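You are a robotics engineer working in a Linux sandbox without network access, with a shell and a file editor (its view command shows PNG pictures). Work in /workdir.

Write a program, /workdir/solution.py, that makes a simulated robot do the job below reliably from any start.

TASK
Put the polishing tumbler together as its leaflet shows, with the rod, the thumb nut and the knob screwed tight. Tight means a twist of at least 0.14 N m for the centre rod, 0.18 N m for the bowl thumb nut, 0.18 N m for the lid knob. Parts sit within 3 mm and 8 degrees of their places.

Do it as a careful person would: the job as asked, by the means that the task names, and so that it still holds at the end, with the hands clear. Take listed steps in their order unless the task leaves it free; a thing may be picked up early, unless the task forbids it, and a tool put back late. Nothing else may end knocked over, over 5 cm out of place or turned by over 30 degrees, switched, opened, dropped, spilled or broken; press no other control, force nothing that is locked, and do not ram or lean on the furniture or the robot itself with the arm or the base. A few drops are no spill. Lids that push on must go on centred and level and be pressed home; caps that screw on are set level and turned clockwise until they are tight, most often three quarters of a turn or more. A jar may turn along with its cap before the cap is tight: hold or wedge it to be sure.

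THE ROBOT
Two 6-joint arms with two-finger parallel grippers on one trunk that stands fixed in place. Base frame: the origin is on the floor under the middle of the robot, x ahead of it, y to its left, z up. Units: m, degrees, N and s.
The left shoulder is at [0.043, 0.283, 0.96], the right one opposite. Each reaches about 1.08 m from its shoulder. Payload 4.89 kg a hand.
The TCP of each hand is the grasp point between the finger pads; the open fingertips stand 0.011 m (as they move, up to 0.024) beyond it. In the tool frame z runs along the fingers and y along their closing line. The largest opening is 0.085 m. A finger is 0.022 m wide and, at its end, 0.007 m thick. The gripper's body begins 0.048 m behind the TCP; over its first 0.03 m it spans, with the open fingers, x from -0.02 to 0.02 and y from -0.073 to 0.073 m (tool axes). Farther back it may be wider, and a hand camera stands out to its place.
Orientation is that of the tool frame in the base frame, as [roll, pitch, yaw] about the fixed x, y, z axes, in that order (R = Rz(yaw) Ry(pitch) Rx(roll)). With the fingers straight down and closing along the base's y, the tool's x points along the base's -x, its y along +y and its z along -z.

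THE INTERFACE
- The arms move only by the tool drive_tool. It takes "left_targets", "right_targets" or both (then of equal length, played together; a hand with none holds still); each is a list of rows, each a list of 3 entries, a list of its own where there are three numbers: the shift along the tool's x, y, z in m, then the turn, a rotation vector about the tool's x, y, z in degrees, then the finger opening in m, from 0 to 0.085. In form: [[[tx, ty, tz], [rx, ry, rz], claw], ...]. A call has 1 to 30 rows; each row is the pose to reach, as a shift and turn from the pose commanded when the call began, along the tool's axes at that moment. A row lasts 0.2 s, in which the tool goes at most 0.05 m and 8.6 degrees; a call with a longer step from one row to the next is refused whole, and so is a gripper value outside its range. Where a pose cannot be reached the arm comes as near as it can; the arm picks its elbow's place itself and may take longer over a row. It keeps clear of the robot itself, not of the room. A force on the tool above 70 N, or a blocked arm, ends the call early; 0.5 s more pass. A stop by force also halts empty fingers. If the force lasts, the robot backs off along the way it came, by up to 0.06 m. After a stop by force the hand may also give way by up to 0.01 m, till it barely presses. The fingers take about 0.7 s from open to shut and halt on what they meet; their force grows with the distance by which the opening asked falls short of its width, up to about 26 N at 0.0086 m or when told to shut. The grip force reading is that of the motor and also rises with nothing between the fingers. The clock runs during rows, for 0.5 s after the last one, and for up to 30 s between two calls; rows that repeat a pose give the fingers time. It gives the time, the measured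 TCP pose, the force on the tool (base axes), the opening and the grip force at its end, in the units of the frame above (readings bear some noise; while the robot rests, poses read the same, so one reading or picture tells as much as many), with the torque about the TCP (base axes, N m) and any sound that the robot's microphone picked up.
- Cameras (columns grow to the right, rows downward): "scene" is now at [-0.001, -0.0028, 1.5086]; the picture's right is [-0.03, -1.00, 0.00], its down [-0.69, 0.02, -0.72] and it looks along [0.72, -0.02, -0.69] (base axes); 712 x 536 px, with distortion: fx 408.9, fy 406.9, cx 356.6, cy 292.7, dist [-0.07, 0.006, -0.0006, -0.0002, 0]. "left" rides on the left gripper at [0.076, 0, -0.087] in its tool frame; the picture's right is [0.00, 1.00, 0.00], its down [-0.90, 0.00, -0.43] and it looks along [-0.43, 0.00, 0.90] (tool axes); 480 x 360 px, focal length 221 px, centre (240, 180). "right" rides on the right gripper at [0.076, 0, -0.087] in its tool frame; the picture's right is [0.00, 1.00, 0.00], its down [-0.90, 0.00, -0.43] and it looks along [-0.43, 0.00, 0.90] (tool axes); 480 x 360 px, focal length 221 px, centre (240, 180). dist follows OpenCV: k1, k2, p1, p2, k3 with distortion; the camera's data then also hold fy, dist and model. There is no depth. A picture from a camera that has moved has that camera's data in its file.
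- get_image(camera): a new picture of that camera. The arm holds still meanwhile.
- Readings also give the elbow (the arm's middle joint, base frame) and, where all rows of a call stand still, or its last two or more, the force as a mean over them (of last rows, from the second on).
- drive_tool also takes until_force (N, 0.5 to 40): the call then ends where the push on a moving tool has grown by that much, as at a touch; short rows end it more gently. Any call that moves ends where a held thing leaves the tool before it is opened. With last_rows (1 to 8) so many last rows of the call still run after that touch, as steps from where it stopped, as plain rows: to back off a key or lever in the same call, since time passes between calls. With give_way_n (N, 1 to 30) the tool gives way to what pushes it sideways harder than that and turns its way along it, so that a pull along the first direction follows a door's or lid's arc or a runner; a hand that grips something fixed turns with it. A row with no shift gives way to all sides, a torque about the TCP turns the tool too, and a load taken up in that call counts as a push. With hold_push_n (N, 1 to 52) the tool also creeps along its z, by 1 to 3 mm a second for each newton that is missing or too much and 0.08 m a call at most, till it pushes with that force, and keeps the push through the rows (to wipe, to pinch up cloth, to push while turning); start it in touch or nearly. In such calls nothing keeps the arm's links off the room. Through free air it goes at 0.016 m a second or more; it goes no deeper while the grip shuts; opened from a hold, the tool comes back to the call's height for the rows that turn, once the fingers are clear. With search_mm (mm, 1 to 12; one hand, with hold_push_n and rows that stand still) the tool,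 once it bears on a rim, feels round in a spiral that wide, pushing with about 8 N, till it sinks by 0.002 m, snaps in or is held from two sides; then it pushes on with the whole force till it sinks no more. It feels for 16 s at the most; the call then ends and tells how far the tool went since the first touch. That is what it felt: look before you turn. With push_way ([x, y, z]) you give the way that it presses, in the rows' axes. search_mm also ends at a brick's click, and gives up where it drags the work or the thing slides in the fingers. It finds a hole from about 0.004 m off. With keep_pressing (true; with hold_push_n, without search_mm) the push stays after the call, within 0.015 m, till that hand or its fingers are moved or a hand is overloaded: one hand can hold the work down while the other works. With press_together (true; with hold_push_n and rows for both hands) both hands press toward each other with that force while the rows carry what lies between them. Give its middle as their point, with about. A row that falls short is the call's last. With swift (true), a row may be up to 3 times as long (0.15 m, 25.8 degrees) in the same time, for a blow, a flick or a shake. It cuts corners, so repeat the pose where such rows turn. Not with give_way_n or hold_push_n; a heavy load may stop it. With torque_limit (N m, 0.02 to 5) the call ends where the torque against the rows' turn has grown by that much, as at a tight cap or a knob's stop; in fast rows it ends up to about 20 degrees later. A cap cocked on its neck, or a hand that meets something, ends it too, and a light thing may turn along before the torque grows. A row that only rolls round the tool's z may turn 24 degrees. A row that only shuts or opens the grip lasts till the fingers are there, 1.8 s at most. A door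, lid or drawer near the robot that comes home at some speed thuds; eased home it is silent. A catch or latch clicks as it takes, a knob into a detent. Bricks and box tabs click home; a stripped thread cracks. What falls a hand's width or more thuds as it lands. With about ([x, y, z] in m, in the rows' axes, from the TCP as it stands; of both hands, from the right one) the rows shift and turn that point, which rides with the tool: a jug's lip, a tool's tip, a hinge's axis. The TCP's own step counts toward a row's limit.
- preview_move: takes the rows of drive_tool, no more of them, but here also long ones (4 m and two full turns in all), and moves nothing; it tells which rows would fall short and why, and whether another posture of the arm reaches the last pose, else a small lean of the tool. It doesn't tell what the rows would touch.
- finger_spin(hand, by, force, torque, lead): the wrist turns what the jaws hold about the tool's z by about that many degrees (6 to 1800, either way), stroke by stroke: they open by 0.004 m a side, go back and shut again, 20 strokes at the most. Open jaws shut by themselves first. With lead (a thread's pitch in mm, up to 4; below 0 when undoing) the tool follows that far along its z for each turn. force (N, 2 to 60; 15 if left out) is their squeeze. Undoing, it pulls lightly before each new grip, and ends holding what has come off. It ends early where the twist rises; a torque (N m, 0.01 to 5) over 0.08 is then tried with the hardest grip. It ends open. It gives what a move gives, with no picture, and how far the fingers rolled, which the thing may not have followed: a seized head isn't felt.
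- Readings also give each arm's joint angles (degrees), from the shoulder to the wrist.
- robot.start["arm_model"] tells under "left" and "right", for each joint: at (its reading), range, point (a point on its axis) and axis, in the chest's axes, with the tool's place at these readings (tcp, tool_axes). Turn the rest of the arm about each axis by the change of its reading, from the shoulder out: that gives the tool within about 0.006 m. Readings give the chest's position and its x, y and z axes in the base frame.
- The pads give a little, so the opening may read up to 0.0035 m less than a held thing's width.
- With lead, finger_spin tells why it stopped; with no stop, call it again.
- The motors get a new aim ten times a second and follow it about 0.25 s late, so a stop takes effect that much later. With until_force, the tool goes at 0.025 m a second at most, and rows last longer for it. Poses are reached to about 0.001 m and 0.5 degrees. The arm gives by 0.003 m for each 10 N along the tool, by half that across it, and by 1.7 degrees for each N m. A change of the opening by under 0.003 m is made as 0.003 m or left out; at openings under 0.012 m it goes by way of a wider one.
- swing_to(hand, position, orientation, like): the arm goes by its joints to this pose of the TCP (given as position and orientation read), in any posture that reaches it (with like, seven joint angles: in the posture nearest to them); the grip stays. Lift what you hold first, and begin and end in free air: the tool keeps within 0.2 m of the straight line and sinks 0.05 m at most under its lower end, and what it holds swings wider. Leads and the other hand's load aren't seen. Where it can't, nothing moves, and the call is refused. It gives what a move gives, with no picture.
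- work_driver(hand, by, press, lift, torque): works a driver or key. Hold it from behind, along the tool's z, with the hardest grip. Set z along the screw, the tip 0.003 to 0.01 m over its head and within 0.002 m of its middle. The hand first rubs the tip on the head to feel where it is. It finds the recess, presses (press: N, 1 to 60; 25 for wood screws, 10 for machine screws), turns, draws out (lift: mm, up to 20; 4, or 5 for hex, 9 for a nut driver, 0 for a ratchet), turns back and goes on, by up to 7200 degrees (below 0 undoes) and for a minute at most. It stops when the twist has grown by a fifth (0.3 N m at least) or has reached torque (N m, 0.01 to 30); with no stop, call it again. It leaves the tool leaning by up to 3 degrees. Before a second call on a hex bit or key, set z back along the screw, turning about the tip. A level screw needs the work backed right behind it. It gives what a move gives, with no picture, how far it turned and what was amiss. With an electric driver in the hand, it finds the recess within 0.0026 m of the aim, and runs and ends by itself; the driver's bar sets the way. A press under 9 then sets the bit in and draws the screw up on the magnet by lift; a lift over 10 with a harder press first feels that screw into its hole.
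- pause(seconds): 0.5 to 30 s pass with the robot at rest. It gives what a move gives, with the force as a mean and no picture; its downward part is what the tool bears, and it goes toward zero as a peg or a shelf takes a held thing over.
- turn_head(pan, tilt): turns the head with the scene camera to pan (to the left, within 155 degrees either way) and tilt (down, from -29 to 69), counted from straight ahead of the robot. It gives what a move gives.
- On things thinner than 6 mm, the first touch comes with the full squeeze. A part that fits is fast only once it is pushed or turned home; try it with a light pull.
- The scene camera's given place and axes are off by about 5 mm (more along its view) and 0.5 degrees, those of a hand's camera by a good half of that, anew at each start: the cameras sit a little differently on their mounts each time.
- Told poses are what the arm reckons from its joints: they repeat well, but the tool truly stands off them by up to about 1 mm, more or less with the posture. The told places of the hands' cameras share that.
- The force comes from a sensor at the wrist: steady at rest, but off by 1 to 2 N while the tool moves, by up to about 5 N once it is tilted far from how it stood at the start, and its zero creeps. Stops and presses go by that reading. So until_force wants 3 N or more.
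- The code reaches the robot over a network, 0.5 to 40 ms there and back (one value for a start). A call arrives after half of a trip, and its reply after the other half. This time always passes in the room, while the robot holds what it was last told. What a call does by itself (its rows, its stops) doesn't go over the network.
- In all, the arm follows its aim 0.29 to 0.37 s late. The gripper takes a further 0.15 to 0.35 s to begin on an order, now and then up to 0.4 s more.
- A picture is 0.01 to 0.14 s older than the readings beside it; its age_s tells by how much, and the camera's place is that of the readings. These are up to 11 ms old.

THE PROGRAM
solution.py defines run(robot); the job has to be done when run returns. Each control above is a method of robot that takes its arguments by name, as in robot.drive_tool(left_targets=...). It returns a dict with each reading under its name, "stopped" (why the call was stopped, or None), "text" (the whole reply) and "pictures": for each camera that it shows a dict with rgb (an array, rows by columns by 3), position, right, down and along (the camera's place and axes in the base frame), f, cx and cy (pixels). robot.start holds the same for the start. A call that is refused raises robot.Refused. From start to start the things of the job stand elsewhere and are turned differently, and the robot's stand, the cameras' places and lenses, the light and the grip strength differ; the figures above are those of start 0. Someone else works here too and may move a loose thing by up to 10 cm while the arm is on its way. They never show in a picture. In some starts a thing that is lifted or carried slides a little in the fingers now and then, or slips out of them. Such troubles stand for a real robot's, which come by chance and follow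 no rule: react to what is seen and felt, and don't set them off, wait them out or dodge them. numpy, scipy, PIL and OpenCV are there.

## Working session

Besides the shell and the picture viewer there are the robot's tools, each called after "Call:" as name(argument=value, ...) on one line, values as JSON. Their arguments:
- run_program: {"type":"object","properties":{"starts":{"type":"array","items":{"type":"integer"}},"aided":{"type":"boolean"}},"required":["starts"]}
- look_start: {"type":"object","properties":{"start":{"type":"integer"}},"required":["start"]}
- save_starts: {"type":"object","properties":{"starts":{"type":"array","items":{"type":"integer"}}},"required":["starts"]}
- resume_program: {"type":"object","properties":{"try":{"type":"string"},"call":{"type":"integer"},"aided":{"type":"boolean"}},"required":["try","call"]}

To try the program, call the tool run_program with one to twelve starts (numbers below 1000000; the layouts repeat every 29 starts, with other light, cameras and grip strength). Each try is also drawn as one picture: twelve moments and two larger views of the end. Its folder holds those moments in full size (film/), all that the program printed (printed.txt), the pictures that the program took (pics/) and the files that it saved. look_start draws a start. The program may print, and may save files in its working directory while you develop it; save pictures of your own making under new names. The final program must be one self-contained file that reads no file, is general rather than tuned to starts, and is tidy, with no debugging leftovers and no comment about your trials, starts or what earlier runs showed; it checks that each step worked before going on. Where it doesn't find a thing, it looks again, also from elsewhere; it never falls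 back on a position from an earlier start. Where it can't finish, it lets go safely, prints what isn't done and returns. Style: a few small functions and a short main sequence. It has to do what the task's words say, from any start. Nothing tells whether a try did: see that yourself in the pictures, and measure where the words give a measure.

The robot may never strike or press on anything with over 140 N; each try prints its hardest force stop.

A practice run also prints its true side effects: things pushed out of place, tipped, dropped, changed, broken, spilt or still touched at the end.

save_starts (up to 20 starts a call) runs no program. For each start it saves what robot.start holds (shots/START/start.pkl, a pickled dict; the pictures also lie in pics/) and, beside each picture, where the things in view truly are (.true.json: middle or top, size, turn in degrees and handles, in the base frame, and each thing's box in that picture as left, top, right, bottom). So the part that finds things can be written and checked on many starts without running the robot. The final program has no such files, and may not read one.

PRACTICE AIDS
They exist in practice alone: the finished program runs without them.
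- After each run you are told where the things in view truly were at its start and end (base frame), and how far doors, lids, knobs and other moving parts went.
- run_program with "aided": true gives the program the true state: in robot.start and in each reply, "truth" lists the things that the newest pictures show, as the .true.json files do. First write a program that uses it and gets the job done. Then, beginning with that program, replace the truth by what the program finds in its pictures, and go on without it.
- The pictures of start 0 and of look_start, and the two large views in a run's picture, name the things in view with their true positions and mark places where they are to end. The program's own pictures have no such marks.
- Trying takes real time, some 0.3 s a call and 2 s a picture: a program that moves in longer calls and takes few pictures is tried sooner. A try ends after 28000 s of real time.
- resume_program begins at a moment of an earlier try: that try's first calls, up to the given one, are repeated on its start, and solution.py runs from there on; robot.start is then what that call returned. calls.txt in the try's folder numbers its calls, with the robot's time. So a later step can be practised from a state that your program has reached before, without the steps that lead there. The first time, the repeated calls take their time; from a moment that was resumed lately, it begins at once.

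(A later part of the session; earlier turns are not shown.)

```bash
cd /workdir && wc -l dev/main.py dev/debug.py && sed -n 1,420p dev/main.py
```

```text
 1226 dev/main.py
  117 dev/debug.py
 1343 total
"""Put the polishing tumbler together in the order of its leaflet.

The parts are found with the hand cameras, set down by touch, and checked by feeling their height.
Lengths are in metres and angles in degrees; the parts' own sizes are in millimetres.
"""
from dataclasses import dataclass, replace
from itertools import product

import cv2
import numpy as np
from numpy.linalg import norm
from scipy.ndimage import binary_fill_holes, distance_transform_edt, gaussian_filter1d
from scipy.spatial.distance import cdist
from scipy.spatial.transform import Rotation

MM = 0.001
UP = np.array([0.0, 0.0, 1.0])
TABLE_TOP, TABLE_DEPTH, TABLE_WIDTH = 0.74, 0.77, 1.07
BOARD = 8 * MM
CELL = 2.5 * MM
WIDE_OPEN = 0.085
ATTEMPTS = 14


class Trouble(Exception):
    """A step did not go as it should, and is to be tried again."""


class GiveUp(Exception):
    """A step cannot be finished."""


# ---------------------------------------------------------------- geometry

def unit(v):
    return v / np.maximum(norm(v, axis=-1, keepdims=True), 1e-9)


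def rot(vector):
    return Rotation.from_rotvec(vector, degrees=True).as_matrix()


def rz(angle):
    return rot([0, 0, angle])


def heading(v):
    return np.degrees(np.arctan2(v[1], v[0]))


def tilt(axis):
    return heading([axis[2], norm(axis[:2])])


def lean(axis):
    """Rotation vector that takes the vertical to this axis."""
    return rz(heading(axis))[:, 1] * tilt(axis)


def line(start, end, step):
    """Evenly spaced points after the start, up to the end."""
    return np.linspace(start, end, int(norm(end - start) / step) + 2)[1:]


def circle(count):
    angles = np.arange(count) * 2 * np.pi / count
    return np.c_[np.cos(angles), np.sin(angles), np.zeros(count)]


def rings(sizes):
    """Points on circles round the z axis, each given by its radius and height in mm."""
    return np.vstack([radius * circle(48) + height * UP for radius, height in sizes]) * MM


def down(yaw, pitch=0):
    """Tool axes: fingers down, camera toward the yaw, fingertips swung that way by the pitch."""
    return rz(yaw) @ rot([0, 180 - pitch, 0])


def fingertips(opening):
    """How far the fingertips stand beyond the TCP."""
    return 0.0242 - 0.0133 * ((opening - 0.012) / 0.073) ** 2


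def tcp_for(point, axes, opening, lowest):
    """TCP that aims the fingers at a point, with their lowest corner at the given height."""
    beyond = (point[2] - lowest - 0.011 * abs(axes[2, 0])) / -axes[2, 2]
    return point + axes[:, 2] * (beyond - fingertips(opening))


def clearance(tcp, axes, opening, points):
    """Distance in mm from the points to a hand's fingers, body and camera, and from that camera to the boards."""
    tip, gap = fingertips(opening) / MM, opening / 2 / MM
    low, high = np.transpose([[(-11, gap - 7, tip - 20), (11, gap + 9, tip)],
                              [(-11, gap - 7, tip - 38), (11, gap + 15, tip - 20)],
                              [(-18, gap, -48), (18, gap + 35, tip - 38)],
                              [(-20, 12, -95), (20, 70, -48)],
                              [(40, 0, -125), (98, 30, -76)]], (1, 0, 2))
    local = (points[norm(points - tcp, axis=1) < 0.22] - tcp) @ axes / MM
    local[:, 1] = abs(local[:, 1])
    camera = (tcp[2] - TABLE_TOP) / MM + axes[2] @ (76, 0, -87) - 30 * abs(axes[2, 1]) - 28
    boxes = norm(local[:, None] - np.clip(local[:, None], low, high), axis=2)
    barrel = np.hypot(*np.maximum([norm(local[:, :2], axis=1) - 41, local[:, 2] + 78], 0))
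    return np.c_[boxes, barrel].min(initial=min(camera, 30))


# ---------------------------------------------------------------- the parts

@dataclass(frozen=True, eq=False)
class Kind:
    """A kind of part. Heights count from its foot, but those of the foot itself from the table."""
    name: str
    colour: str
    shape: list          # convex pieces of its outline, each a list of circles
    rims: list           # sharp circles inside the outline
    level: float         # height of its bulk
    height: float
    width: float = 0     # between the fingers
    grip: float = 0      # height of the fingertips
    face: float = 0      # top of the gripped section
    seat: float = 0      # height of the foot in the finished tumbler
    above: float = 0     # how far over its seat it is let go
    aside: float = 0     # distance of the grip from its axis
    torque: float = 0    # N m at which it counts as tight


BASE = Kind('base', 'white', [[(76.7, 0), (77.9, 12), (74.3, 30), (69.2, 50)]], [(27.7, 50.4)], 40, 62,
            width=44, grip=38, face=50, aside=48.5)
SPRING = Kind('spring', 'steel', [[(7.7, 1), (7.7, 29)]], [], 15, 30,
              width=17, grip=14, face=30, seat=50)
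PLATE = Kind('motor plate', 'black', [[(66, 50), (66, 55)], [(22, 0), (22, 50)], [(16, 55), (16, 77)]], [], 55, 89,
             width=32, grip=58, face=77, seat=30)
CUSHION = Kind('cushion', 'red', [[(46, 0), (46, 4)]], [(17.3, 4), (17.3, 0)], 2, 4,
               width=30, grip=-2, face=4, seat=85, above=30, aside=31)
ROD = Kind('centre rod', 'steel', [[(12.3, 0), (12.3, 27)], [(3.4, 27), (2.4, 89)]], [], 13, 89,
           width=25, grip=18, face=27, seat=107, above=8, torque=0.14)
BOWL = Kind('bowl', 'yellow', [[(51, 0), (72, 25), (75.3, 70)]], [(4.4, 52)], 65, 70,
            width=44, grip=40, face=52, seat=89)
NUT = Kind('thumb nut', 'yellow', [[(13.6, 5), (13.6, 13.5)], [(9, 0), (9, 4)]], [(4.1, 14), (4.1, 0), (9, 0)], 10, 14,
           width=27.6, grip=3, face=14, seat=141, above=7, torque=0.18)
LID = Kind('lid', 'smoke', [[(77, 7), (77, 9.3)]], [(3.4, 25)], 10, 25,
           width=39, grip=12, face=25, seat=153)
WASHER = Kind('washer', 'red', [[(13, 0.5), (13, 5)]], [], 2.5, 5,
              width=26, grip=0, face=5, seat=178)
KNOB = Kind('knob', 'black', [[(16.8, 5), (16.8, 15), (13.7, 19)], [(11, 0), (11, 4)]],
            [(13.7, 19), (11, 0), (4, 0)], 12, 19, width=33.6, grip=4, face=19, seat=183, above=3, torque=0.18)
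LEAFLET = [SPRING] * 4 + [PLATE, CUSHION, ROD, BOWL, NUT, LID, WASHER, KNOB]
LARGE = [BOWL, PLATE, BASE, LID, CUSHION]
SMALL = [WASHER, NUT, KNOB, ROD, SPRING]
REVERSIBLE = [SPRING, CUSHION, WASHER]
POSTS = 52 * MM * circle(4)
PITCH = 1.25


@dataclass(eq=False)
class Part:
    kind: Kind
    foot: np.ndarray
    axis: np.ndarray
    turn: float = 0      # of the base's posts or the plate's pins
    score: float = 0     # how well it fits the pictures
    felt: bool = False   # whether it is known by touch, as standing too high on its seat

    @property
    def axes(self):
        return rot(lean(self.axis)) @ rz(self.turn)

    @property
    def middle(self):
        return self.at(self.kind.level)

    @property
    def bottom(self):
        return self.points()[:, 2].min()

    @property
    def upright(self):
        return tilt(self.axis) < 1

    @property
    def toppled(self):
        return self.kind in SMALL and not self.upright

    def at(self, height):
        return self.foot + self.axis * height * MM

    def place(self, points):
        return self.foot + points @ self.axes.T

    def points(self):
        kind = self.kind
        hub = [(kind.width / 2, kind.face), (3, kind.height), (3, 0.65 * kind.height)]
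        return self.place(rings(sum(kind.shape, hub)))

    def pointing(self, axis):
        """The part turned about its middle."""
        return replace(self, foot=self.middle - axis * self.kind.level * MM, axis=axis)


# ---------------------------------------------------------------- seeing

def sample(image, pixels):
    return cv2.remap(image, pixels.astype(np.float32), None, cv2.INTER_LINEAR)


def project(picture, points, error=(0,) * 6):
    """Pixels of points; error is the shift (mm) and turn (0.1 degree) of the camera on its mount."""
    axes = np.transpose([picture['right'], picture['down'], picture['along']])
    local = ((points - picture['position']) @ axes - np.multiply(error[:3], MM)) @ rot(np.divide(error[3:], 10))
    flat = local[..., :2] / np.maximum(local[..., 2:], 0.01)
    spread = np.minimum((flat ** 2).sum(axis=-1, keepdims=True), 3)
    k1, k2 = picture.get('dist', (0, 0))[:2]
    focal = picture['f'], picture.get('fy', picture['f'])
    return flat * (1 + k1 * spread + k2 * spread ** 2) * focal + (picture['cx'] - 0.5, picture['cy'] - 0.5)


def chroma(rgb, blur):
    """Logarithms of red and blue over green, and of green."""
    logs = np.log(cv2.GaussianBlur(rgb.astype(np.float32), (0, 0), blur) + 4)
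    return logs[..., ::2] - logs[..., 1:2], logs[..., 1]


def table_tint(rgb):
    """The green of the table as this camera shows it: the greenest of the picture's dull colours."""
    hues, light = chroma(rgb, 1.4)
    hues = hues[(abs(hues @ (1, -1) - 0.22) < 0.26) & (light > np.log(45)) & (rgb.max(axis=2) < 235)]
    tint = np.median(hues[hues.sum(axis=1).argsort()[:len(hues) // 10]], axis=0)
    for spread in (0.06, 0.06, 0.05, 0.04):
        tint = np.median(hues[norm(hues - tint, axis=1) < spread], axis=0)
    return tint


def colour_maps(rgb, tint):
    """For each colour a picture that is 1 where it shows and -1 where it doesn't."""
    hues, light = chroma(rgb, 0.7)
    red, blue = np.moveaxis(hues - tint, 2, 0)
    grey = 0.64 * red + 0.77 * blue     # zero on both the table and the wooden boards
    ground = abs(grey) < 0.04
    grey -= np.median(grey[ground])
    glare = (light - 5.42) / 0.05
    light = light - np.median((light - 1.2 * red)[ground])
    neutral = np.minimum((grey - 0.065) / 0.04, (0.3 - abs(red - 0.15)) / 0.05)
    warm = np.minimum((grey - 0.04) / 0.03, (red - blue) / 0.04)
    tests = {'red': [(red - 0.6) / 0.2],
             'yellow': [(-0.17 - grey) / 0.1],
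             'steel': [cv2.morphologyEx(neutral, cv2.MORPH_CLOSE, np.ones((3, 3)))],
             'black': [neutral, (-0.1 - light) / 0.2],
             'smoke': [(grey - 0.045) / 0.03, (blue - red + 0.02) / 0.04, (light + 0.2) / 0.1, -glare],
             'white': [np.maximum(warm, glare), (blue + 0.08) / 0.05, (light + 0.1) / 0.2],
             'green': [(0.06 - abs(grey)) / 0.03, (0.08 - abs(red + 0.01)) / 0.03, -glare],
             'wood': [(0.09 - abs(grey + 0.03)) / 0.03, (0.17 - abs(blue + 0.27)) / 0.03, (red - 0.06) / 0.03]}
    return {name: np.clip(np.min(test, axis=0), -1, 1).astype(np.float32) for name, test in tests.items()}


class View:
    """A picture from a hand's camera, taken with the fingers wide open."""

    def __init__(self, picture, arm):
        self.picture, self.arm = picture, arm
        self.rgb = cv2.GaussianBlur(picture['rgb'].astype(np.float32), (0, 0), 0.7)
        self.maps = colour_maps(picture['rgb'], arm.tint)
        self.clear = np.ones(self.rgb.shape[:2], np.float32)
        self.clear[208:, :172] = self.clear[208:, 308:] = self.clear[320:] = 0

    def project(self, points):
        return project(self.picture, points, self.arm.mount)

    def hide(self, part):
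        """Leave out the pixels of a part that is already accounted for."""
        for piece in part.kind.shape:
            hull = cv2.convexHull(self.project(part.place(rings(piece))).round().astype(np.int32))
            cv2.fillConvexPoly(self.clear, hull, 0)
            cv2.polylines(self.clear, [hull], True, 0, 7)


def top_view(views, colour, grid):
    """How strongly the views agree on a colour at the points of a grid."""
    total, weights = 0, 0.05
    for view in views:
        pixels = view.project(grid)
        weight = sample(view.clear, pixels) * (0.3 / norm(grid - view.picture['position'], axis=-1)) ** 4
        total, weights = total + weight * sample(view.maps[colour], pixels), weights + weight
    return (total / weights).astype(np.float32)


def best_match(kind, axes, height, views, grid, allowed):
    """The place on the grid, and the one of the axes, where the part's plan fits its colour best."""
    seen = top_view(views, kind.colour, grid + height * UP)
    cells = np.transpose([grid[0, 1] - grid[0, 0], grid[1, 0] - grid[0, 0]]) / CELL ** 2
    pieces, matches = kind.shape if kind is ROD else kind.shape[:1], []
    for axis in axes:
        part = Part(kind, -axis * kind.level * MM, axis)
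        pattern = 0
        for piece in pieces:
            hull = cv2.convexHull((part.place(rings(piece)) @ cells + 40).round().astype(np.int32))
            inside = cv2.fillConvexPoly(np.zeros((81, 81), np.float32), hull, 1)
            around = cv2.dilate(inside, np.ones((9, 9))) - cv2.dilate(inside, np.ones((3, 3)))
            for radius, _ in kind.rims if kind in (BASE, CUSHION) else ():
                cv2.circle(inside, (40, 40), int(radius * MM / CELL), -1, -1)
            pattern += inside / abs(inside).sum() - around / around.sum()
        score = cv2.filter2D(seen, -1, pattern) * allowed / (2 * len(pieces))
        foot = part.foot + grid.reshape(-1, 3)[score.argmax()] + height * UP
        matches.append(replace(part, foot=foot, score=score.max()))
    return max(matches, key=lambda match: match.score)


def border(part, view, piece):
    """Points of a convex piece, in the part's frame, that lie on its border in a view; their pixels and normals."""
    pixels = view.project(part.place(piece))
    hull = cv2.convexHull(pixels.astype(np.float32), returnPoints=False)[:, 0]
    hull = np.r_[hull, hull[0]]
    sides = np.diff(pixels[hull], axis=0)
    way = np.r_[0, (norm(sides, axis=1) + 2).cumsum()]
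    stops = np.linspace(0, way[-1], int(min(way[-1] / 4, 100)), endpoint=False)
    points = [np.interp(stops, way, column) for column in np.c_[piece, pixels][hull].T]
    return np.c_[np.transpose(points), unit(sides[np.searchsorted(way, stops, 'right') - 1, ::-1] * (1, -1))]


def outline(part, view, with_rims):
    """The same for the outline of a whole part."""
    kind = part.kind
    pieces = [rings(piece) for piece in kind.shape]
    if kind is ROD:     # the lower half of its socket mirrors the ground
        pieces[0] = pieces[0][part.place(pieces[0])[:, 2] > part.middle[2] - 2 * MM]
    borders, shown = [border(part, view, piece) for piece in pieces], []
    for own in borders:
        for other in [other for other in borders if other is not own]:
            own = own[((own[:, None, 3:5] - other[:, 3:5]) * other[:, 5:]).sum(axis=2).max(axis=1) > 1]
        shown.append(own)
    from_above = (view.picture['position'] - part.middle) @ part.axis > 0
    for radius, height in kind.rims:
        if with_rims and from_above == (height > 0):
            own = border(part, view, rings([(radius, height)]))
            shown.append(own[(cdist(own[:, 3:5], np.vstack(shown)[:, 3:5]) > 3).all(axis=1)])
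    return np.hsplit(np.vstack(shown), [3, 5])


def edges(part, view, reach):
    """Match the outline to the picture within reach pixels: by colour from afar, then by contrast."""
    sharp = reach < 5 and part.kind.colour != 'steel'
    points, pixels, normals = outline(part, view, sharp)
    steps = np.arange(-reach, reach + 0.1, 0.25)
    lines = pixels[:, None] + steps[:, None] * normals[:, None]
    clear = sample(view.clear, lines) > 0.99
    if sharp:
        strength = norm(gaussian_filter1d(sample(view.rgb, lines), 2, 1, order=1, mode='nearest'), axis=2) - 0.6
    else:
        strength = (sample(view.maps[part.kind.colour], lines) * clear).cumsum(axis=1)
    best = np.arange(len(lines)), strength.argmax(axis=1)
    visible = clear[:, len(steps) // 2]
    found = visible & np.roll(clear, -4, axis=1)[best] & (strength[best] > 0) & (abs(steps[best[1]]) <= reach - 1)
    return view, points[found], normals[found], lines[best][found], visible.sum()


def fit(part, views, freedoms, far=(), calibrate=False):
    """Move a part along the first of x, y, z and two tilts till its outline lies on the views' edges."""
    def posed(x):
        if calibrate:
            views[0].arm.mount = x[5:]
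        return replace(part, foot=part.foot + x[:3] * MM).pointing(part.axes @ rot([*x[3:5] * 4, 0]) @ UP)

    def misfit(x):
        moved = posed(x)
        return np.concatenate([((view.project(moved.place(points)) - pixels) * normals).sum(axis=1)
                               for view, points, normals, pixels, _ in matches])

    x, free = np.zeros(11), np.eye(11)[np.r_[np.arange(5) < freedoms, [calibrate] * 6]]
    prior = np.diag(free @ ([0.01, 0.01, 0.2, 2, 2] + [0.1] * 6))
    for reach in (*far, 12, 9, 7, 6, 5, 5, 4, 3.5, 3, 3, 2.5, 2.5):
        matches = [edges(posed(x), view, reach) for view in views]
        off = misfit(x)
        slopes = np.array([misfit(x + 0.1 * step) - off for step in free]) / 0.1
        weighted = slopes / (1 + (4 * off / reach) ** 2)
        x = x - np.linalg.solve(weighted @ slopes.T + prior, weighted @ off + prior @ free @ x) @ free
    return replace(posed(x), score=np.exp(-misfit(x) ** 2 / 2).sum() / max(sum(m[-1] for m in matches), 60))


def find(kind, views, grid, allowed, height=None):
    """The best-fitting pose of a part that stands or, if it is a long one, lies."""
    fits = [fit(best_match(kind, [UP], height or max(kind.level + 6, 17) * MM, views, grid, allowed), views, 3)]
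    if kind in (SPRING, ROD):
        fits.append(fit(best_match(kind, circle(60), height or 15 * MM, views, grid, allowed), views, 5))
    return max(fits, key=lambda part: part.score)


def merit(part, views):
    """The score of a pose, blended with how well the part's colour fills its outline and ends there."""
    steps = []
    for view in views:
        _, pixels, normals = outline(part, view, False)
        lines = pixels + np.multiply.outer((-3, 3), normals)
        inside, outside = sample(view.maps[part.kind.colour], lines)
        steps += list((inside - outside)[sample(view.clear, lines).all(axis=0)])
    return 0.6 * part.score + 0.15 * sum(steps) / max(len(steps), 1)


def any_way_up(part, views):
    """The part as it was found, unless it fits clearly better leaning, on its side or upside down."""
    axes = np.r_[[UP, -UP], *(unit(circle(8) + rise * UP) for rise in (1.6, 0.5, -0.5, -1.6))]
    far = (40, 30, 20) if part.kind in LARGE else (16,)
    poses = sorted((fit(part.pointing(axis), views, 5, far) for axis in axes), key=lambda pose: merit(pose, views))
    other = max((fit(pose, views, 5) for pose in poses[-5:]), key=lambda pose: merit(pose, views))
    return other if other.score > part.score + (0.2 if part.kind is SPRING else 0.045) else part


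def settle(part):
    """Take a part that is seen about level, or about on the table or a board, as being just so."""
    if part.kind in REVERSIBLE and part.axis[2] < 0:
        part = part.pointing(-part.axis)
    if tilt(part.axis) < (5 if part.kind in LARGE else 15):
        part = part.pointing(UP)
    if part.kind in (SPRING, ROD) and abs(part.axis[2]) * part.kind.height < 7:
        part = part.pointing(unit(part.axis * (1, 1, 0)))
    bias = 2.5 * MM * (part.kind is SPRING)     # its underside mirrors the ground
    gap = min((part.bottom - bias - TABLE_TOP - floor for floor in (0, BOARD)), key=abs)
    return replace(part, foot=part.foot - (bias + gap * (gap < 3 * MM)) * UP)


def post_turn(part, views):
    """The turn of the base's four posts, or of the four dots over the plate's pins."""
```

```bash
cd /workdir && sed -n 420,840p dev/main.py
```

```text
    """The turn of the base's four posts, or of the four dots over the plate's pins."""
    marks = rings([(5, 55)] if part.kind is PLATE else [(5, 50), (5, 55), (5, 60), (3.3, 62)])
    turns = np.arange(0, 90, 0.25)
    points = np.array([replace(part, turn=turn).place(np.vstack(POSTS[:, None] + marks)) for turn in turns])
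    contrast = 0
    for view in views:
        slope = np.hypot(*np.gradient(view.rgb.mean(axis=2))) * view.clear
        contrast += np.sqrt(sample(slope, view.project(points))).sum(axis=1)
    return turns[gaussian_filter1d(contrast, 2, mode='wrap').argmax()]


class Table:
    """The table top; a wall runs along its right edge."""

    def __init__(self, picture):
        hues, light = chroma(picture['rgb'], 1.4)
        green = norm(hues - table_tint(picture['rgb']), axis=2) < 0.08
        green = np.float32(green & (abs(light - np.median(light[green])) < 0.55))
        yaws = round(heading(picture['along'])) + np.arange(-50, 51)
        self.locate(lambda grid: sample(green, project(picture, grid)), yaws)

    def locate(self, green, yaws):
        """Lay the table's rectangle over what a function of a grid shows as green."""
        room = np.dstack([*np.mgrid[0.2:1.8:0.01, -1:1:0.01], np.full((160, 200), TABLE_TOP)])
        inside = np.pad(np.ones((round(TABLE_DEPTH / 0.01), round(TABLE_WIDTH / 0.01)), np.float32), 4)
        pattern = 1.03 * inside - cv2.blur(inside, (7, 7))
        scores = np.array([cv2.filter2D(green(room @ rz(yaw).T), -1, pattern, borderType=cv2.BORDER_CONSTANT)
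                           for yaw in yaws])
        index, row, column = np.unravel_index(scores.argmax(), scores.shape)
        self.yaw = yaws[index]
        self.axes = rz(self.yaw)
        self.front = self.axes @ (room[row, column] - (TABLE_DEPTH / 2, 0, 0))
        deep, across = np.mgrid[0:TABLE_DEPTH:CELL, -TABLE_WIDTH / 2:TABLE_WIDTH / 2:CELL]
        self.grid = self.at(np.dstack([deep, across, 0 * deep]))

    def at(self, offsets):
        return self.front + offsets @ self.axes.T

    def near(self, point, radius):
        return norm((self.grid - point)[..., :2], axis=2) < radius

    def from_front(self, point):
        return (point - self.front) @ self.axes[:, 0]

    def from_wall(self, point):
        return (point - self.front) @ self.axes[:, 1] + TABLE_WIDTH / 2


# ---------------------------------------------------------------- moving

class Arm:
    def __init__(self, robot, side, table):
        self.robot, self.side, self.table = robot, side, table
        self.inward = 1 if side == 'right' else -1
        self.shoulder = np.add(robot.start['chest position'], robot.start['arm_model'][side]['point'][0])
        self.opening, self.tint, self.mount = WIDE_OPEN, None, np.zeros(6)
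        self.read(robot.start)

    def read(self, reply):
        self.tcp = np.array(reply[f'{self.side}_position'])
        self.axes = Rotation.from_euler('xyz', reply[f'{self.side}_orientation'], degrees=True).as_matrix()
        self.width = reply[f'{self.side}_width']
        return reply.get('stopped')

    def posture(self, tcp, axes):
        """For a tool pose: the way from shoulder to wrist, the arm's heading and the hand's roll."""
        hand = tcp - 0.242 * axes[:, 2] - self.shoulder
        yaw = heading(hand) - self.inward * np.degrees(np.arcsin(0.134 / max(norm(hand[:2]), 0.134)))
        across = rz(yaw)[:, 1]
        link = unit(np.cross(axes[:, 2], across))
        return hand - 0.1 * link - self.inward * 0.134 * across, yaw, heading(link @ axes * (-1, 1, 1))

    def within(self, tcp, axes):
        """The nearest TCP at this height that is in reach and keeps the wrist off the wall."""
        for _ in range(8):
            wrist = self.posture(tcp, axes)[0]
            shift = unit(wrist * (1, 1, 0)) * (np.clip(norm(wrist), 0.22, 0.812) - norm(wrist))
            shift += self.table.axes[:, 1] * max(0.06 - self.table.from_wall(self.shoulder + wrist), 0)
            if not shift.any():
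                break
            tcp = tcp + shift
        return tcp

    def short(self, point):
        """The way from a point into the reach of the upright hand."""
        return self.within(point, down(heading(point - self.shoulder))) - point

    def reaches(self, tcp, axes):
        wrist, _, roll = self.posture(tcp, axes)
        return 0.22 < norm(wrist) < 0.812 and abs(roll) < 160 and self.table.from_wall(self.shoulder + wrist) > 0.06

    def room(self, tcp, axes, opening, points):
        """Distance in mm from the points to the hand and the three joints of the wrist."""
        wrist, yaw, _ = self.posture(tcp, axes)
        first = self.shoulder + wrist
        joints = [first, first + self.inward * 0.134 * rz(yaw)[:, 1], tcp - 0.242 * axes[:, 2]]
        return min(clearance(tcp, axes, opening, points), cdist(joints, points).min(initial=1) / MM - 65)

    def drive(self, poses, **limits):
        """Run through poses, one to a row, and tell what stopped the arm, if anything."""
        for first in range(0, len(poses), 30):
            rows = [[((tcp - self.tcp) @ self.axes).tolist(),
                     Rotation.from_matrix(self.axes.T @ axes).as_rotvec(degrees=True).tolist(), self.opening]
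                    for tcp, axes in poses[first:first + 30]]
            stopped = self.read(self.robot.drive_tool(**{f'{self.side}_targets': rows}, **limits))
            if stopped:
                return stopped
        return None

    def move(self, tcp, axes):
        """Go straight through free air, slower downward, rolling the hand the way that its last joint allows."""
        def coordinates(place, frame):
            _, yaw, roll = self.posture(place, frame)
            slant = lean(-frame[:, 2])
            return np.r_[place, slant[:2], yaw - roll + heading(-rz(roll - yaw) @ rot(-slant) @ frame[:, 0])]

        start, end = coordinates(self.tcp, self.axes), coordinates(tcp, axes)
        way = end - start
        count = int(max(norm(way[:3]) / 0.035, -way[2] / 0.015, (norm(way[3:5]) + abs(way[5])) / 8)) + 1
        poses, last = [], self.tcp
        for row in [*np.linspace(start, end, count + 1)[1:], end]:
            frame = rot([*row[3:5], 0]) @ down(row[5])
            place = self.within(row[:3], frame)
            poses += [(point, frame) for point in line(last, place, 0.045)]
            last = place
        stopped = self.drive(poses)
        if stopped:
            raise Trouble(stopped)

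    def creep(self, tcp, force=4, step=2 * MM):
        """Go slowly toward a place; tell whether something stops the hand twice at one point of the way."""
        last = np.inf
        while self.drive([(point, self.axes) for point in line(self.tcp, tcp, step)], until_force=force):
            if norm(self.tcp - last) < 1.5 * MM:
                return True
            last = self.tcp
        return False

    def fingers(self, opening):
        self.opening = opening
        self.drive([(self.tcp, self.axes)])

    def view(self):
        picture = self.robot.get_image(camera=self.side)['pictures'][self.side]
        if self.tint is None:
            self.tint = table_tint(picture['rgb'])
        return View(picture, self)

    def rest_pose(self):
        yaw = -self.inward * max(0, -self.inward * self.table.yaw)
        return self.shoulder + rz(yaw) @ (0.38, 0.1 * self.inward, 0.14), down(yaw)


# ---------------------------------------------------------------- the bench

class Bench:
    """The arms, and all that is known of the things on the table."""

    def __init__(self, robot):
        self.table = Table(robot.start['pictures']['scene'])
        self.arms = [Arm(robot, side, self.table) for side in ('left', 'right')]
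        self.base = None                 # as last measured
        self.gauged_by = None            # the arm whose camera measured it
        self.turner = None               # the arm that turns the screws
        self.done = 0                    # steps of the leaflet
        self.surveys = 0                 # looks over the whole table
        self.loose = []                  # parts still to be fitted
        self.scenery = np.zeros((0, 3))  # points on the leaflet and other things that are no parts
        self.boards = np.zeros((0, 3))   # points on the two boards
        self.spots = []                  # bare, flat places, each with its radius
        self.failed = []                 # grasps that came to nothing
        self.reserved = None             # a grasp for which room is being made
        self.vain = []                   # places at which the next part was sought in vain

    def seat(self, step):
        kind = LEAFLET[step]
        post = POSTS[step] if kind is SPRING else 0
        return Part(kind, self.base.place(post + kind.seat * MM * UP), UP, self.base.turn)

    def tumbler(self):
        return [self.base, *map(self.seat, range(self.done))] if self.base else []

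    def crown(self):
        """The topmost large part of the tumbler, by which the cameras know it."""
        return [part for part in self.tumbler() if part.kind in (BASE, PLATE, BOWL, LID)][-1]

    def tick_off(self):
        self.done, self.vain, self.failed = self.done + 1, [], []
        self.loose = [part for part in self.loose if part.kind in LEAFLET[self.done:] and not part.felt]
        if PLATE in LEAFLET[self.done - 1:self.done + 1]:
            self.gauged_by = None

    def nearest_arm(self, *parts):
        return min(self.arms, key=lambda arm: sum(norm(part.foot - arm.shoulder) for part in parts))

    def points(self, *without):
        parts = [part.points() for part in self.tumbler() + self.loose if part not in without]
        return np.vstack([np.zeros((0, 3)), *parts])

    def obstacles(self, *without):
        return np.r_[self.points(*without), self.scenery]

    def top(self, start, end, without=None):
        """Height of the tallest part near a line."""
        points = self.points(without)
        near = (cdist(points[:, :2], np.linspace(start, end, 20)[:, :2]) < 0.11).any(axis=1)
        return points[near, 2].max(initial=TABLE_TOP + 0.03)


def travel(bench, arm, tcp, axes, load=None):
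    """Bring a hand, over all that is in the way, to a pose; the other arm makes room first."""
    for other in bench.arms:
        if other is not arm:
            park(bench, other)
    hop(bench, arm, tcp, axes, load)


def hop(bench, arm, tcp, axes, load=None):
    height = bench.top(arm.tcp, tcp, load) + 0.045 + (load.kind.grip * MM + 0.01 if load else 0)
    if arm.tcp[2] < height - 0.003:
        arm.move(np.r_[arm.tcp[:2], height], arm.axes)
    if tcp[2] < height - 0.003:
        arm.move(np.r_[tcp[:2], height], axes)
    arm.move(tcp, axes)


def park(bench, arm):
    tcp, axes = arm.rest_pose()
    if norm(arm.within(tcp, axes) - arm.tcp) > 0.02:
        hop(bench, arm, tcp, axes)


def survey_views(bench):
    """Pictures of the whole table, each time from other places, each from the hand that is nearer."""
    views, shift = [], 0.04 * np.sin(np.multiply((2.4, 1.7, 0), bench.surveys))
    bench.surveys += 1
    for deep, across, pitch in ((0.13, 0.3, 0), (0.3, 0.3, 15), (0.3, 0.08, 15), (0.13, 0.08, 0),
                                (0.13, -0.13, 0), (0.13, -0.31, 0), (0.33, -0.31, 15), (0.33, -0.13, 15)):
        tcp, axes = bench.table.at(shift + (deep, across, 0.25)), down(bench.table.yaw, pitch)
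        arm = min(bench.arms, key=lambda arm: norm(tcp - arm.shoulder))
        travel(bench, arm, arm.within(tcp, axes), axes)
        views.append(wide_view(arm))
    return views


def wide_view(arm):
    if arm.opening != WIDE_OPEN:
        arm.fingers(WIDE_OPEN)
    return arm.view()


def roomy(grid, bare):
    room = distance_transform_edt(np.pad(bare, 1))[1:-1:6, 1:-1:6] * CELL
    return list(zip(grid[::6, ::6][room > 0.025], room[room > 0.025]))


def map_table(bench, views):
    """Note the bare places and the scenery, and return the cells on which a part may lie."""
    grid = bench.table.grid
    green, wood = top_view(views, 'green', grid), top_view(views, 'wood', grid + BOARD * UP)
    other = (np.maximum(green, wood) < -0.1) | (top_view(views, 'steel', grid + 5 * MM * UP) > 0.1)
    other = cv2.morphologyEx(np.uint8(other), cv2.MORPH_CLOSE, np.ones((5, 5)))
    other = cv2.morphologyEx(np.uint8(binary_fill_holes(other)), cv2.MORPH_OPEN, np.ones((21, 21)))
    other = np.maximum.accumulate(other, axis=0) > 0
    heights = np.minimum(other.cumsum(axis=0) * CELL * 1.6, 0.26)   # as steep and as tall as the leaflet
    bench.scenery = (grid + heights[..., None] * UP)[::4, ::4][other[::4, ::4]]
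    covered = distance_transform_edt(abs(green) + abs(wood) > 0.4) < 4
    nearest = tuple(distance_transform_edt(np.maximum(green, wood) < 0.4, return_indices=True)[1])
    green, wood = (np.where(covered, ground[nearest], ground) for ground in (green, wood))
    bench.boards = grid[::4, ::4][wood[::4, ::4] > 0.3]
    plain = bench.table.from_wall(grid) < bench.table.from_wall(bench.base.foot)     # the other board has pegs
    bench.spots = roomy(grid, cv2.blur(green, (3, 3)) > 0.2) + roomy(grid + BOARD * UP, plain & (wood > 0))
    in_reach = np.any([norm(grid - arm.shoulder, axis=2) < 1.15 for arm in bench.arms], axis=0)
    return in_reach & (distance_transform_edt(np.pad(~other[2:-2, 2:-2], 2)) > 3)


def seek(bench, kind, views, allowed, height):
    """The likeliest of several poses of a part that may have fallen; places tried in vain count for less."""
    poses = []
    while len(poses) < 6 and all(pose.score < 0.5 for pose in poses):
        part = find(kind, views, bench.table.grid, allowed, height)
        allowed = allowed & ~bench.table.near(part.middle, 0.02 + kind.height * MM / 3)
        if part.score < 0.45:
            part = any_way_up(part, views)
        tried = sum(norm(part.middle - place) < 0.03 for place in bench.vain)
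        poses.append(replace(part, score=merit(part, views) * 0.85 ** tried))
    return max(poses, key=lambda pose: pose.score)


def survey(bench):
    """Look over the table and note where the tumbler and all loose parts are."""
    def search(kind, allowed, height=None):
        if kind is due:
            part = seek(bench, kind, views, allowed, height)
        else:
            part = find(kind, views, bench.table.grid, allowed, height)
        if part.score > 0.2:
            found.append(settle(part))
            for view in views:
                view.hide(part)

    views, found, due = survey_views(bench), [], LEAFLET[bench.done]
    bench.table.locate(lambda grid: top_view(views, 'green', grid), bench.table.yaw + np.arange(-3, 3.1, 0.5))
    crown = bench.crown() if bench.base else Part(BASE, TABLE_TOP * UP, UP)
    search(crown.kind, bench.table.near(crown.foot, 0.12) | (bench.done == 0), crown.middle[2] - TABLE_TOP)
    if not found:
        raise Trouble('the tumbler is not to be seen')
    bench.base = Part(BASE, np.r_[found.pop().foot[:2], TABLE_TOP], UP, crown.turn)
    bench.gauged_by = None
    for view, part in product(views, bench.tumbler()):
        view.hide(part)
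    wanted = sorted(LEAFLET[bench.done:], key=(LARGE + SMALL).index)
    for kind in [kind for kind in wanted if kind in LARGE]:
        search(kind, True)
    allowed = map_table(bench, views)
    for kind in [kind for kind in wanted if kind in SMALL]:
        search(kind, allowed)
    if due.colour != 'steel' and all(part.score < 0.5 for part in found if part.kind is due):
        views = [View(view.picture, view.arm) for view in views]     # it may lie on the tumbler
        search(due, bench.table.near(bench.base.foot, 0.07), crown.at(crown.kind.level + 15)[2] - TABLE_TOP)
    bench.loose = found


def close_views(bench, arm, part):
    """Three pictures from around a part, with the other parts left out."""
    offset = np.array([part.kind.shape[0][-1][0] * MM / 2 + 0.005, 0, 0.1])
    obstacles, views = bench.obstacles(), []
    for roll in (-100, 100, 0):
        poses = []
        for pitch in (0, 10, 20, 30, 45):
            axes = down(heading(part.middle - arm.shoulder), pitch) @ rz(roll + 30 * np.sin(2 * bench.surveys - 2))
            tcp = part.middle - axes @ offset
            tcp[2] = max(tcp[2], bench.top(tcp, tcp) + 0.045)
            near = arm.within(tcp, axes)
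            poses.append((pitch + norm(near - tcp) / MM - 5 * arm.room(near, axes, WIDE_OPEN, obstacles), near, axes))
        travel(bench, arm, *min(poses, key=lambda pose: pose[0])[1:])
        views.append(wide_view(arm))
    return views


def gauge(bench, arm):
    """Measure where the tumbler stands; the first such look also calibrates the hand's camera."""
    crown = bench.crown()
    views = close_views(bench, arm, crown)
    seen = fit(crown, views, 2, calibrate=not arm.mount.any())
    if seen.score < 0.5:
        raise Trouble('the tumbler is not where it was')
    bench.base.foot = np.r_[seen.foot[:2], TABLE_TOP]
    if crown.kind is BASE and (bench.done == 0 or norm(seen.foot - crown.foot) > 3 * MM):
        bench.base.turn += (post_turn(seen, views) - crown.turn + 45) % 90 - 45
    bench.gauged_by = arm


def lies_true(bench, arm, plate):
    """Look whether the motor plate lies centred, with its pins over the springs."""
    views = close_views(bench, arm, plate)
    seen = fit(plate, views, 2)
    shift, twist = seen.foot - plate.foot, (post_turn(seen, views) - plate.turn + 45) % 90 - 45
    plate.foot, plate.turn = seen.foot, plate.turn + twist
    return norm(shift) < 4 * MM and abs(twist) < 6


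def inspect(bench, arm, part):
    """Measure the pose of a loose part from near by."""
    views = close_views(bench, arm, part)
    on_top = norm((part.middle - bench.base.foot)[:2]) < 0.07
    for view, other in product(views, bench.tumbler() + bench.loose):
        if other is not part and (other.kind is part.kind if on_top else norm((other.foot - part.foot)[:2]) > 0.01):
            view.hide(other)
    offsets = np.dstack([*np.mgrid[-60:61, -60:61] * CELL, np.zeros((121, 121))])
    grid = np.r_[part.middle[:2], TABLE_TOP] + offsets
    seen = find(part.kind, views, grid, norm(offsets, axis=2) < 0.03, part.middle[2] - TABLE_TOP)
    seen = settle(any_way_up(seen, views))
    if seen.score < (0.35 if part.kind.colour == 'steel' else 0.5):
        bench.vain.append(part.middle)
        raise Trouble(f'the {part.kind.name} is not where it was')
    part.foot, part.axis, part.score = seen.foot, seen.axis, seen.score
    wood = cv2.blur(top_view(views, 'wood', grid + BOARD * UP), (3, 3))
    elsewhere = abs(bench.boards - grid[60, 60]).max(axis=1) > 60 * CELL
    bench.boards = np.r_[bench.boards[elsewhere], grid[::3, ::3][wood[::3, ::3] > 0.3]]
    if part.kind is PLATE:
        part.turn = post_turn(part, views)


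# ---------------------------------------------------------------- planning

@dataclass(eq=False)
class Grasp:
    arm: Arm
    part: Part           # as it was when it was taken
    tcp: np.ndarray
    axes: np.ndarray
    width: float         # of the part between the fingers
    opening: float       # of the fingers on their way there
    bite: float          # how far they overlap the part
    cost: float

    def bringing(self, goal):
        """The tool pose that brings the part to a goal."""
        turn = goal.axes @ self.part.axes.T
        return goal.foot + turn @ (self.tcp - self.part.foot), turn @ self.axes

    def holds(self):
        return max(self.width - 6 * MM, 2 * MM) < self.arm.width < self.width + 3.5 * MM

    def room(self, points):
        return self.arm.room(self.tcp, self.axes, self.opening, points)

    def effort(self, goal, obstacles, rise=0.03):
        """Cost of holding the part at a goal and of raising it from there; infinite where that won't do."""
        tcp, axes = self.bringing(goal)
        slant = tilt(-axes[:, 2])
        if slant > 56 or not (self.arm.reaches(tcp, axes) and self.arm.reaches(tcp + rise * UP, axes)):
            return np.inf
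        room, roll = self.arm.room(tcp, axes, self.opening, obstacles), abs(self.arm.posture(tcp, axes)[2])
        return slant ** 1.5 / 5 + 100 * abs(axes[2, 1]) + (roll / 60) ** 3 + 100 / room if room > 1 else np.inf


def approaches(part):
    """Tool axes that close across a part's axis and come from above."""
    spins = np.arange(0, 360, 15 if part.upright else 5) + heading(part.axis)
```

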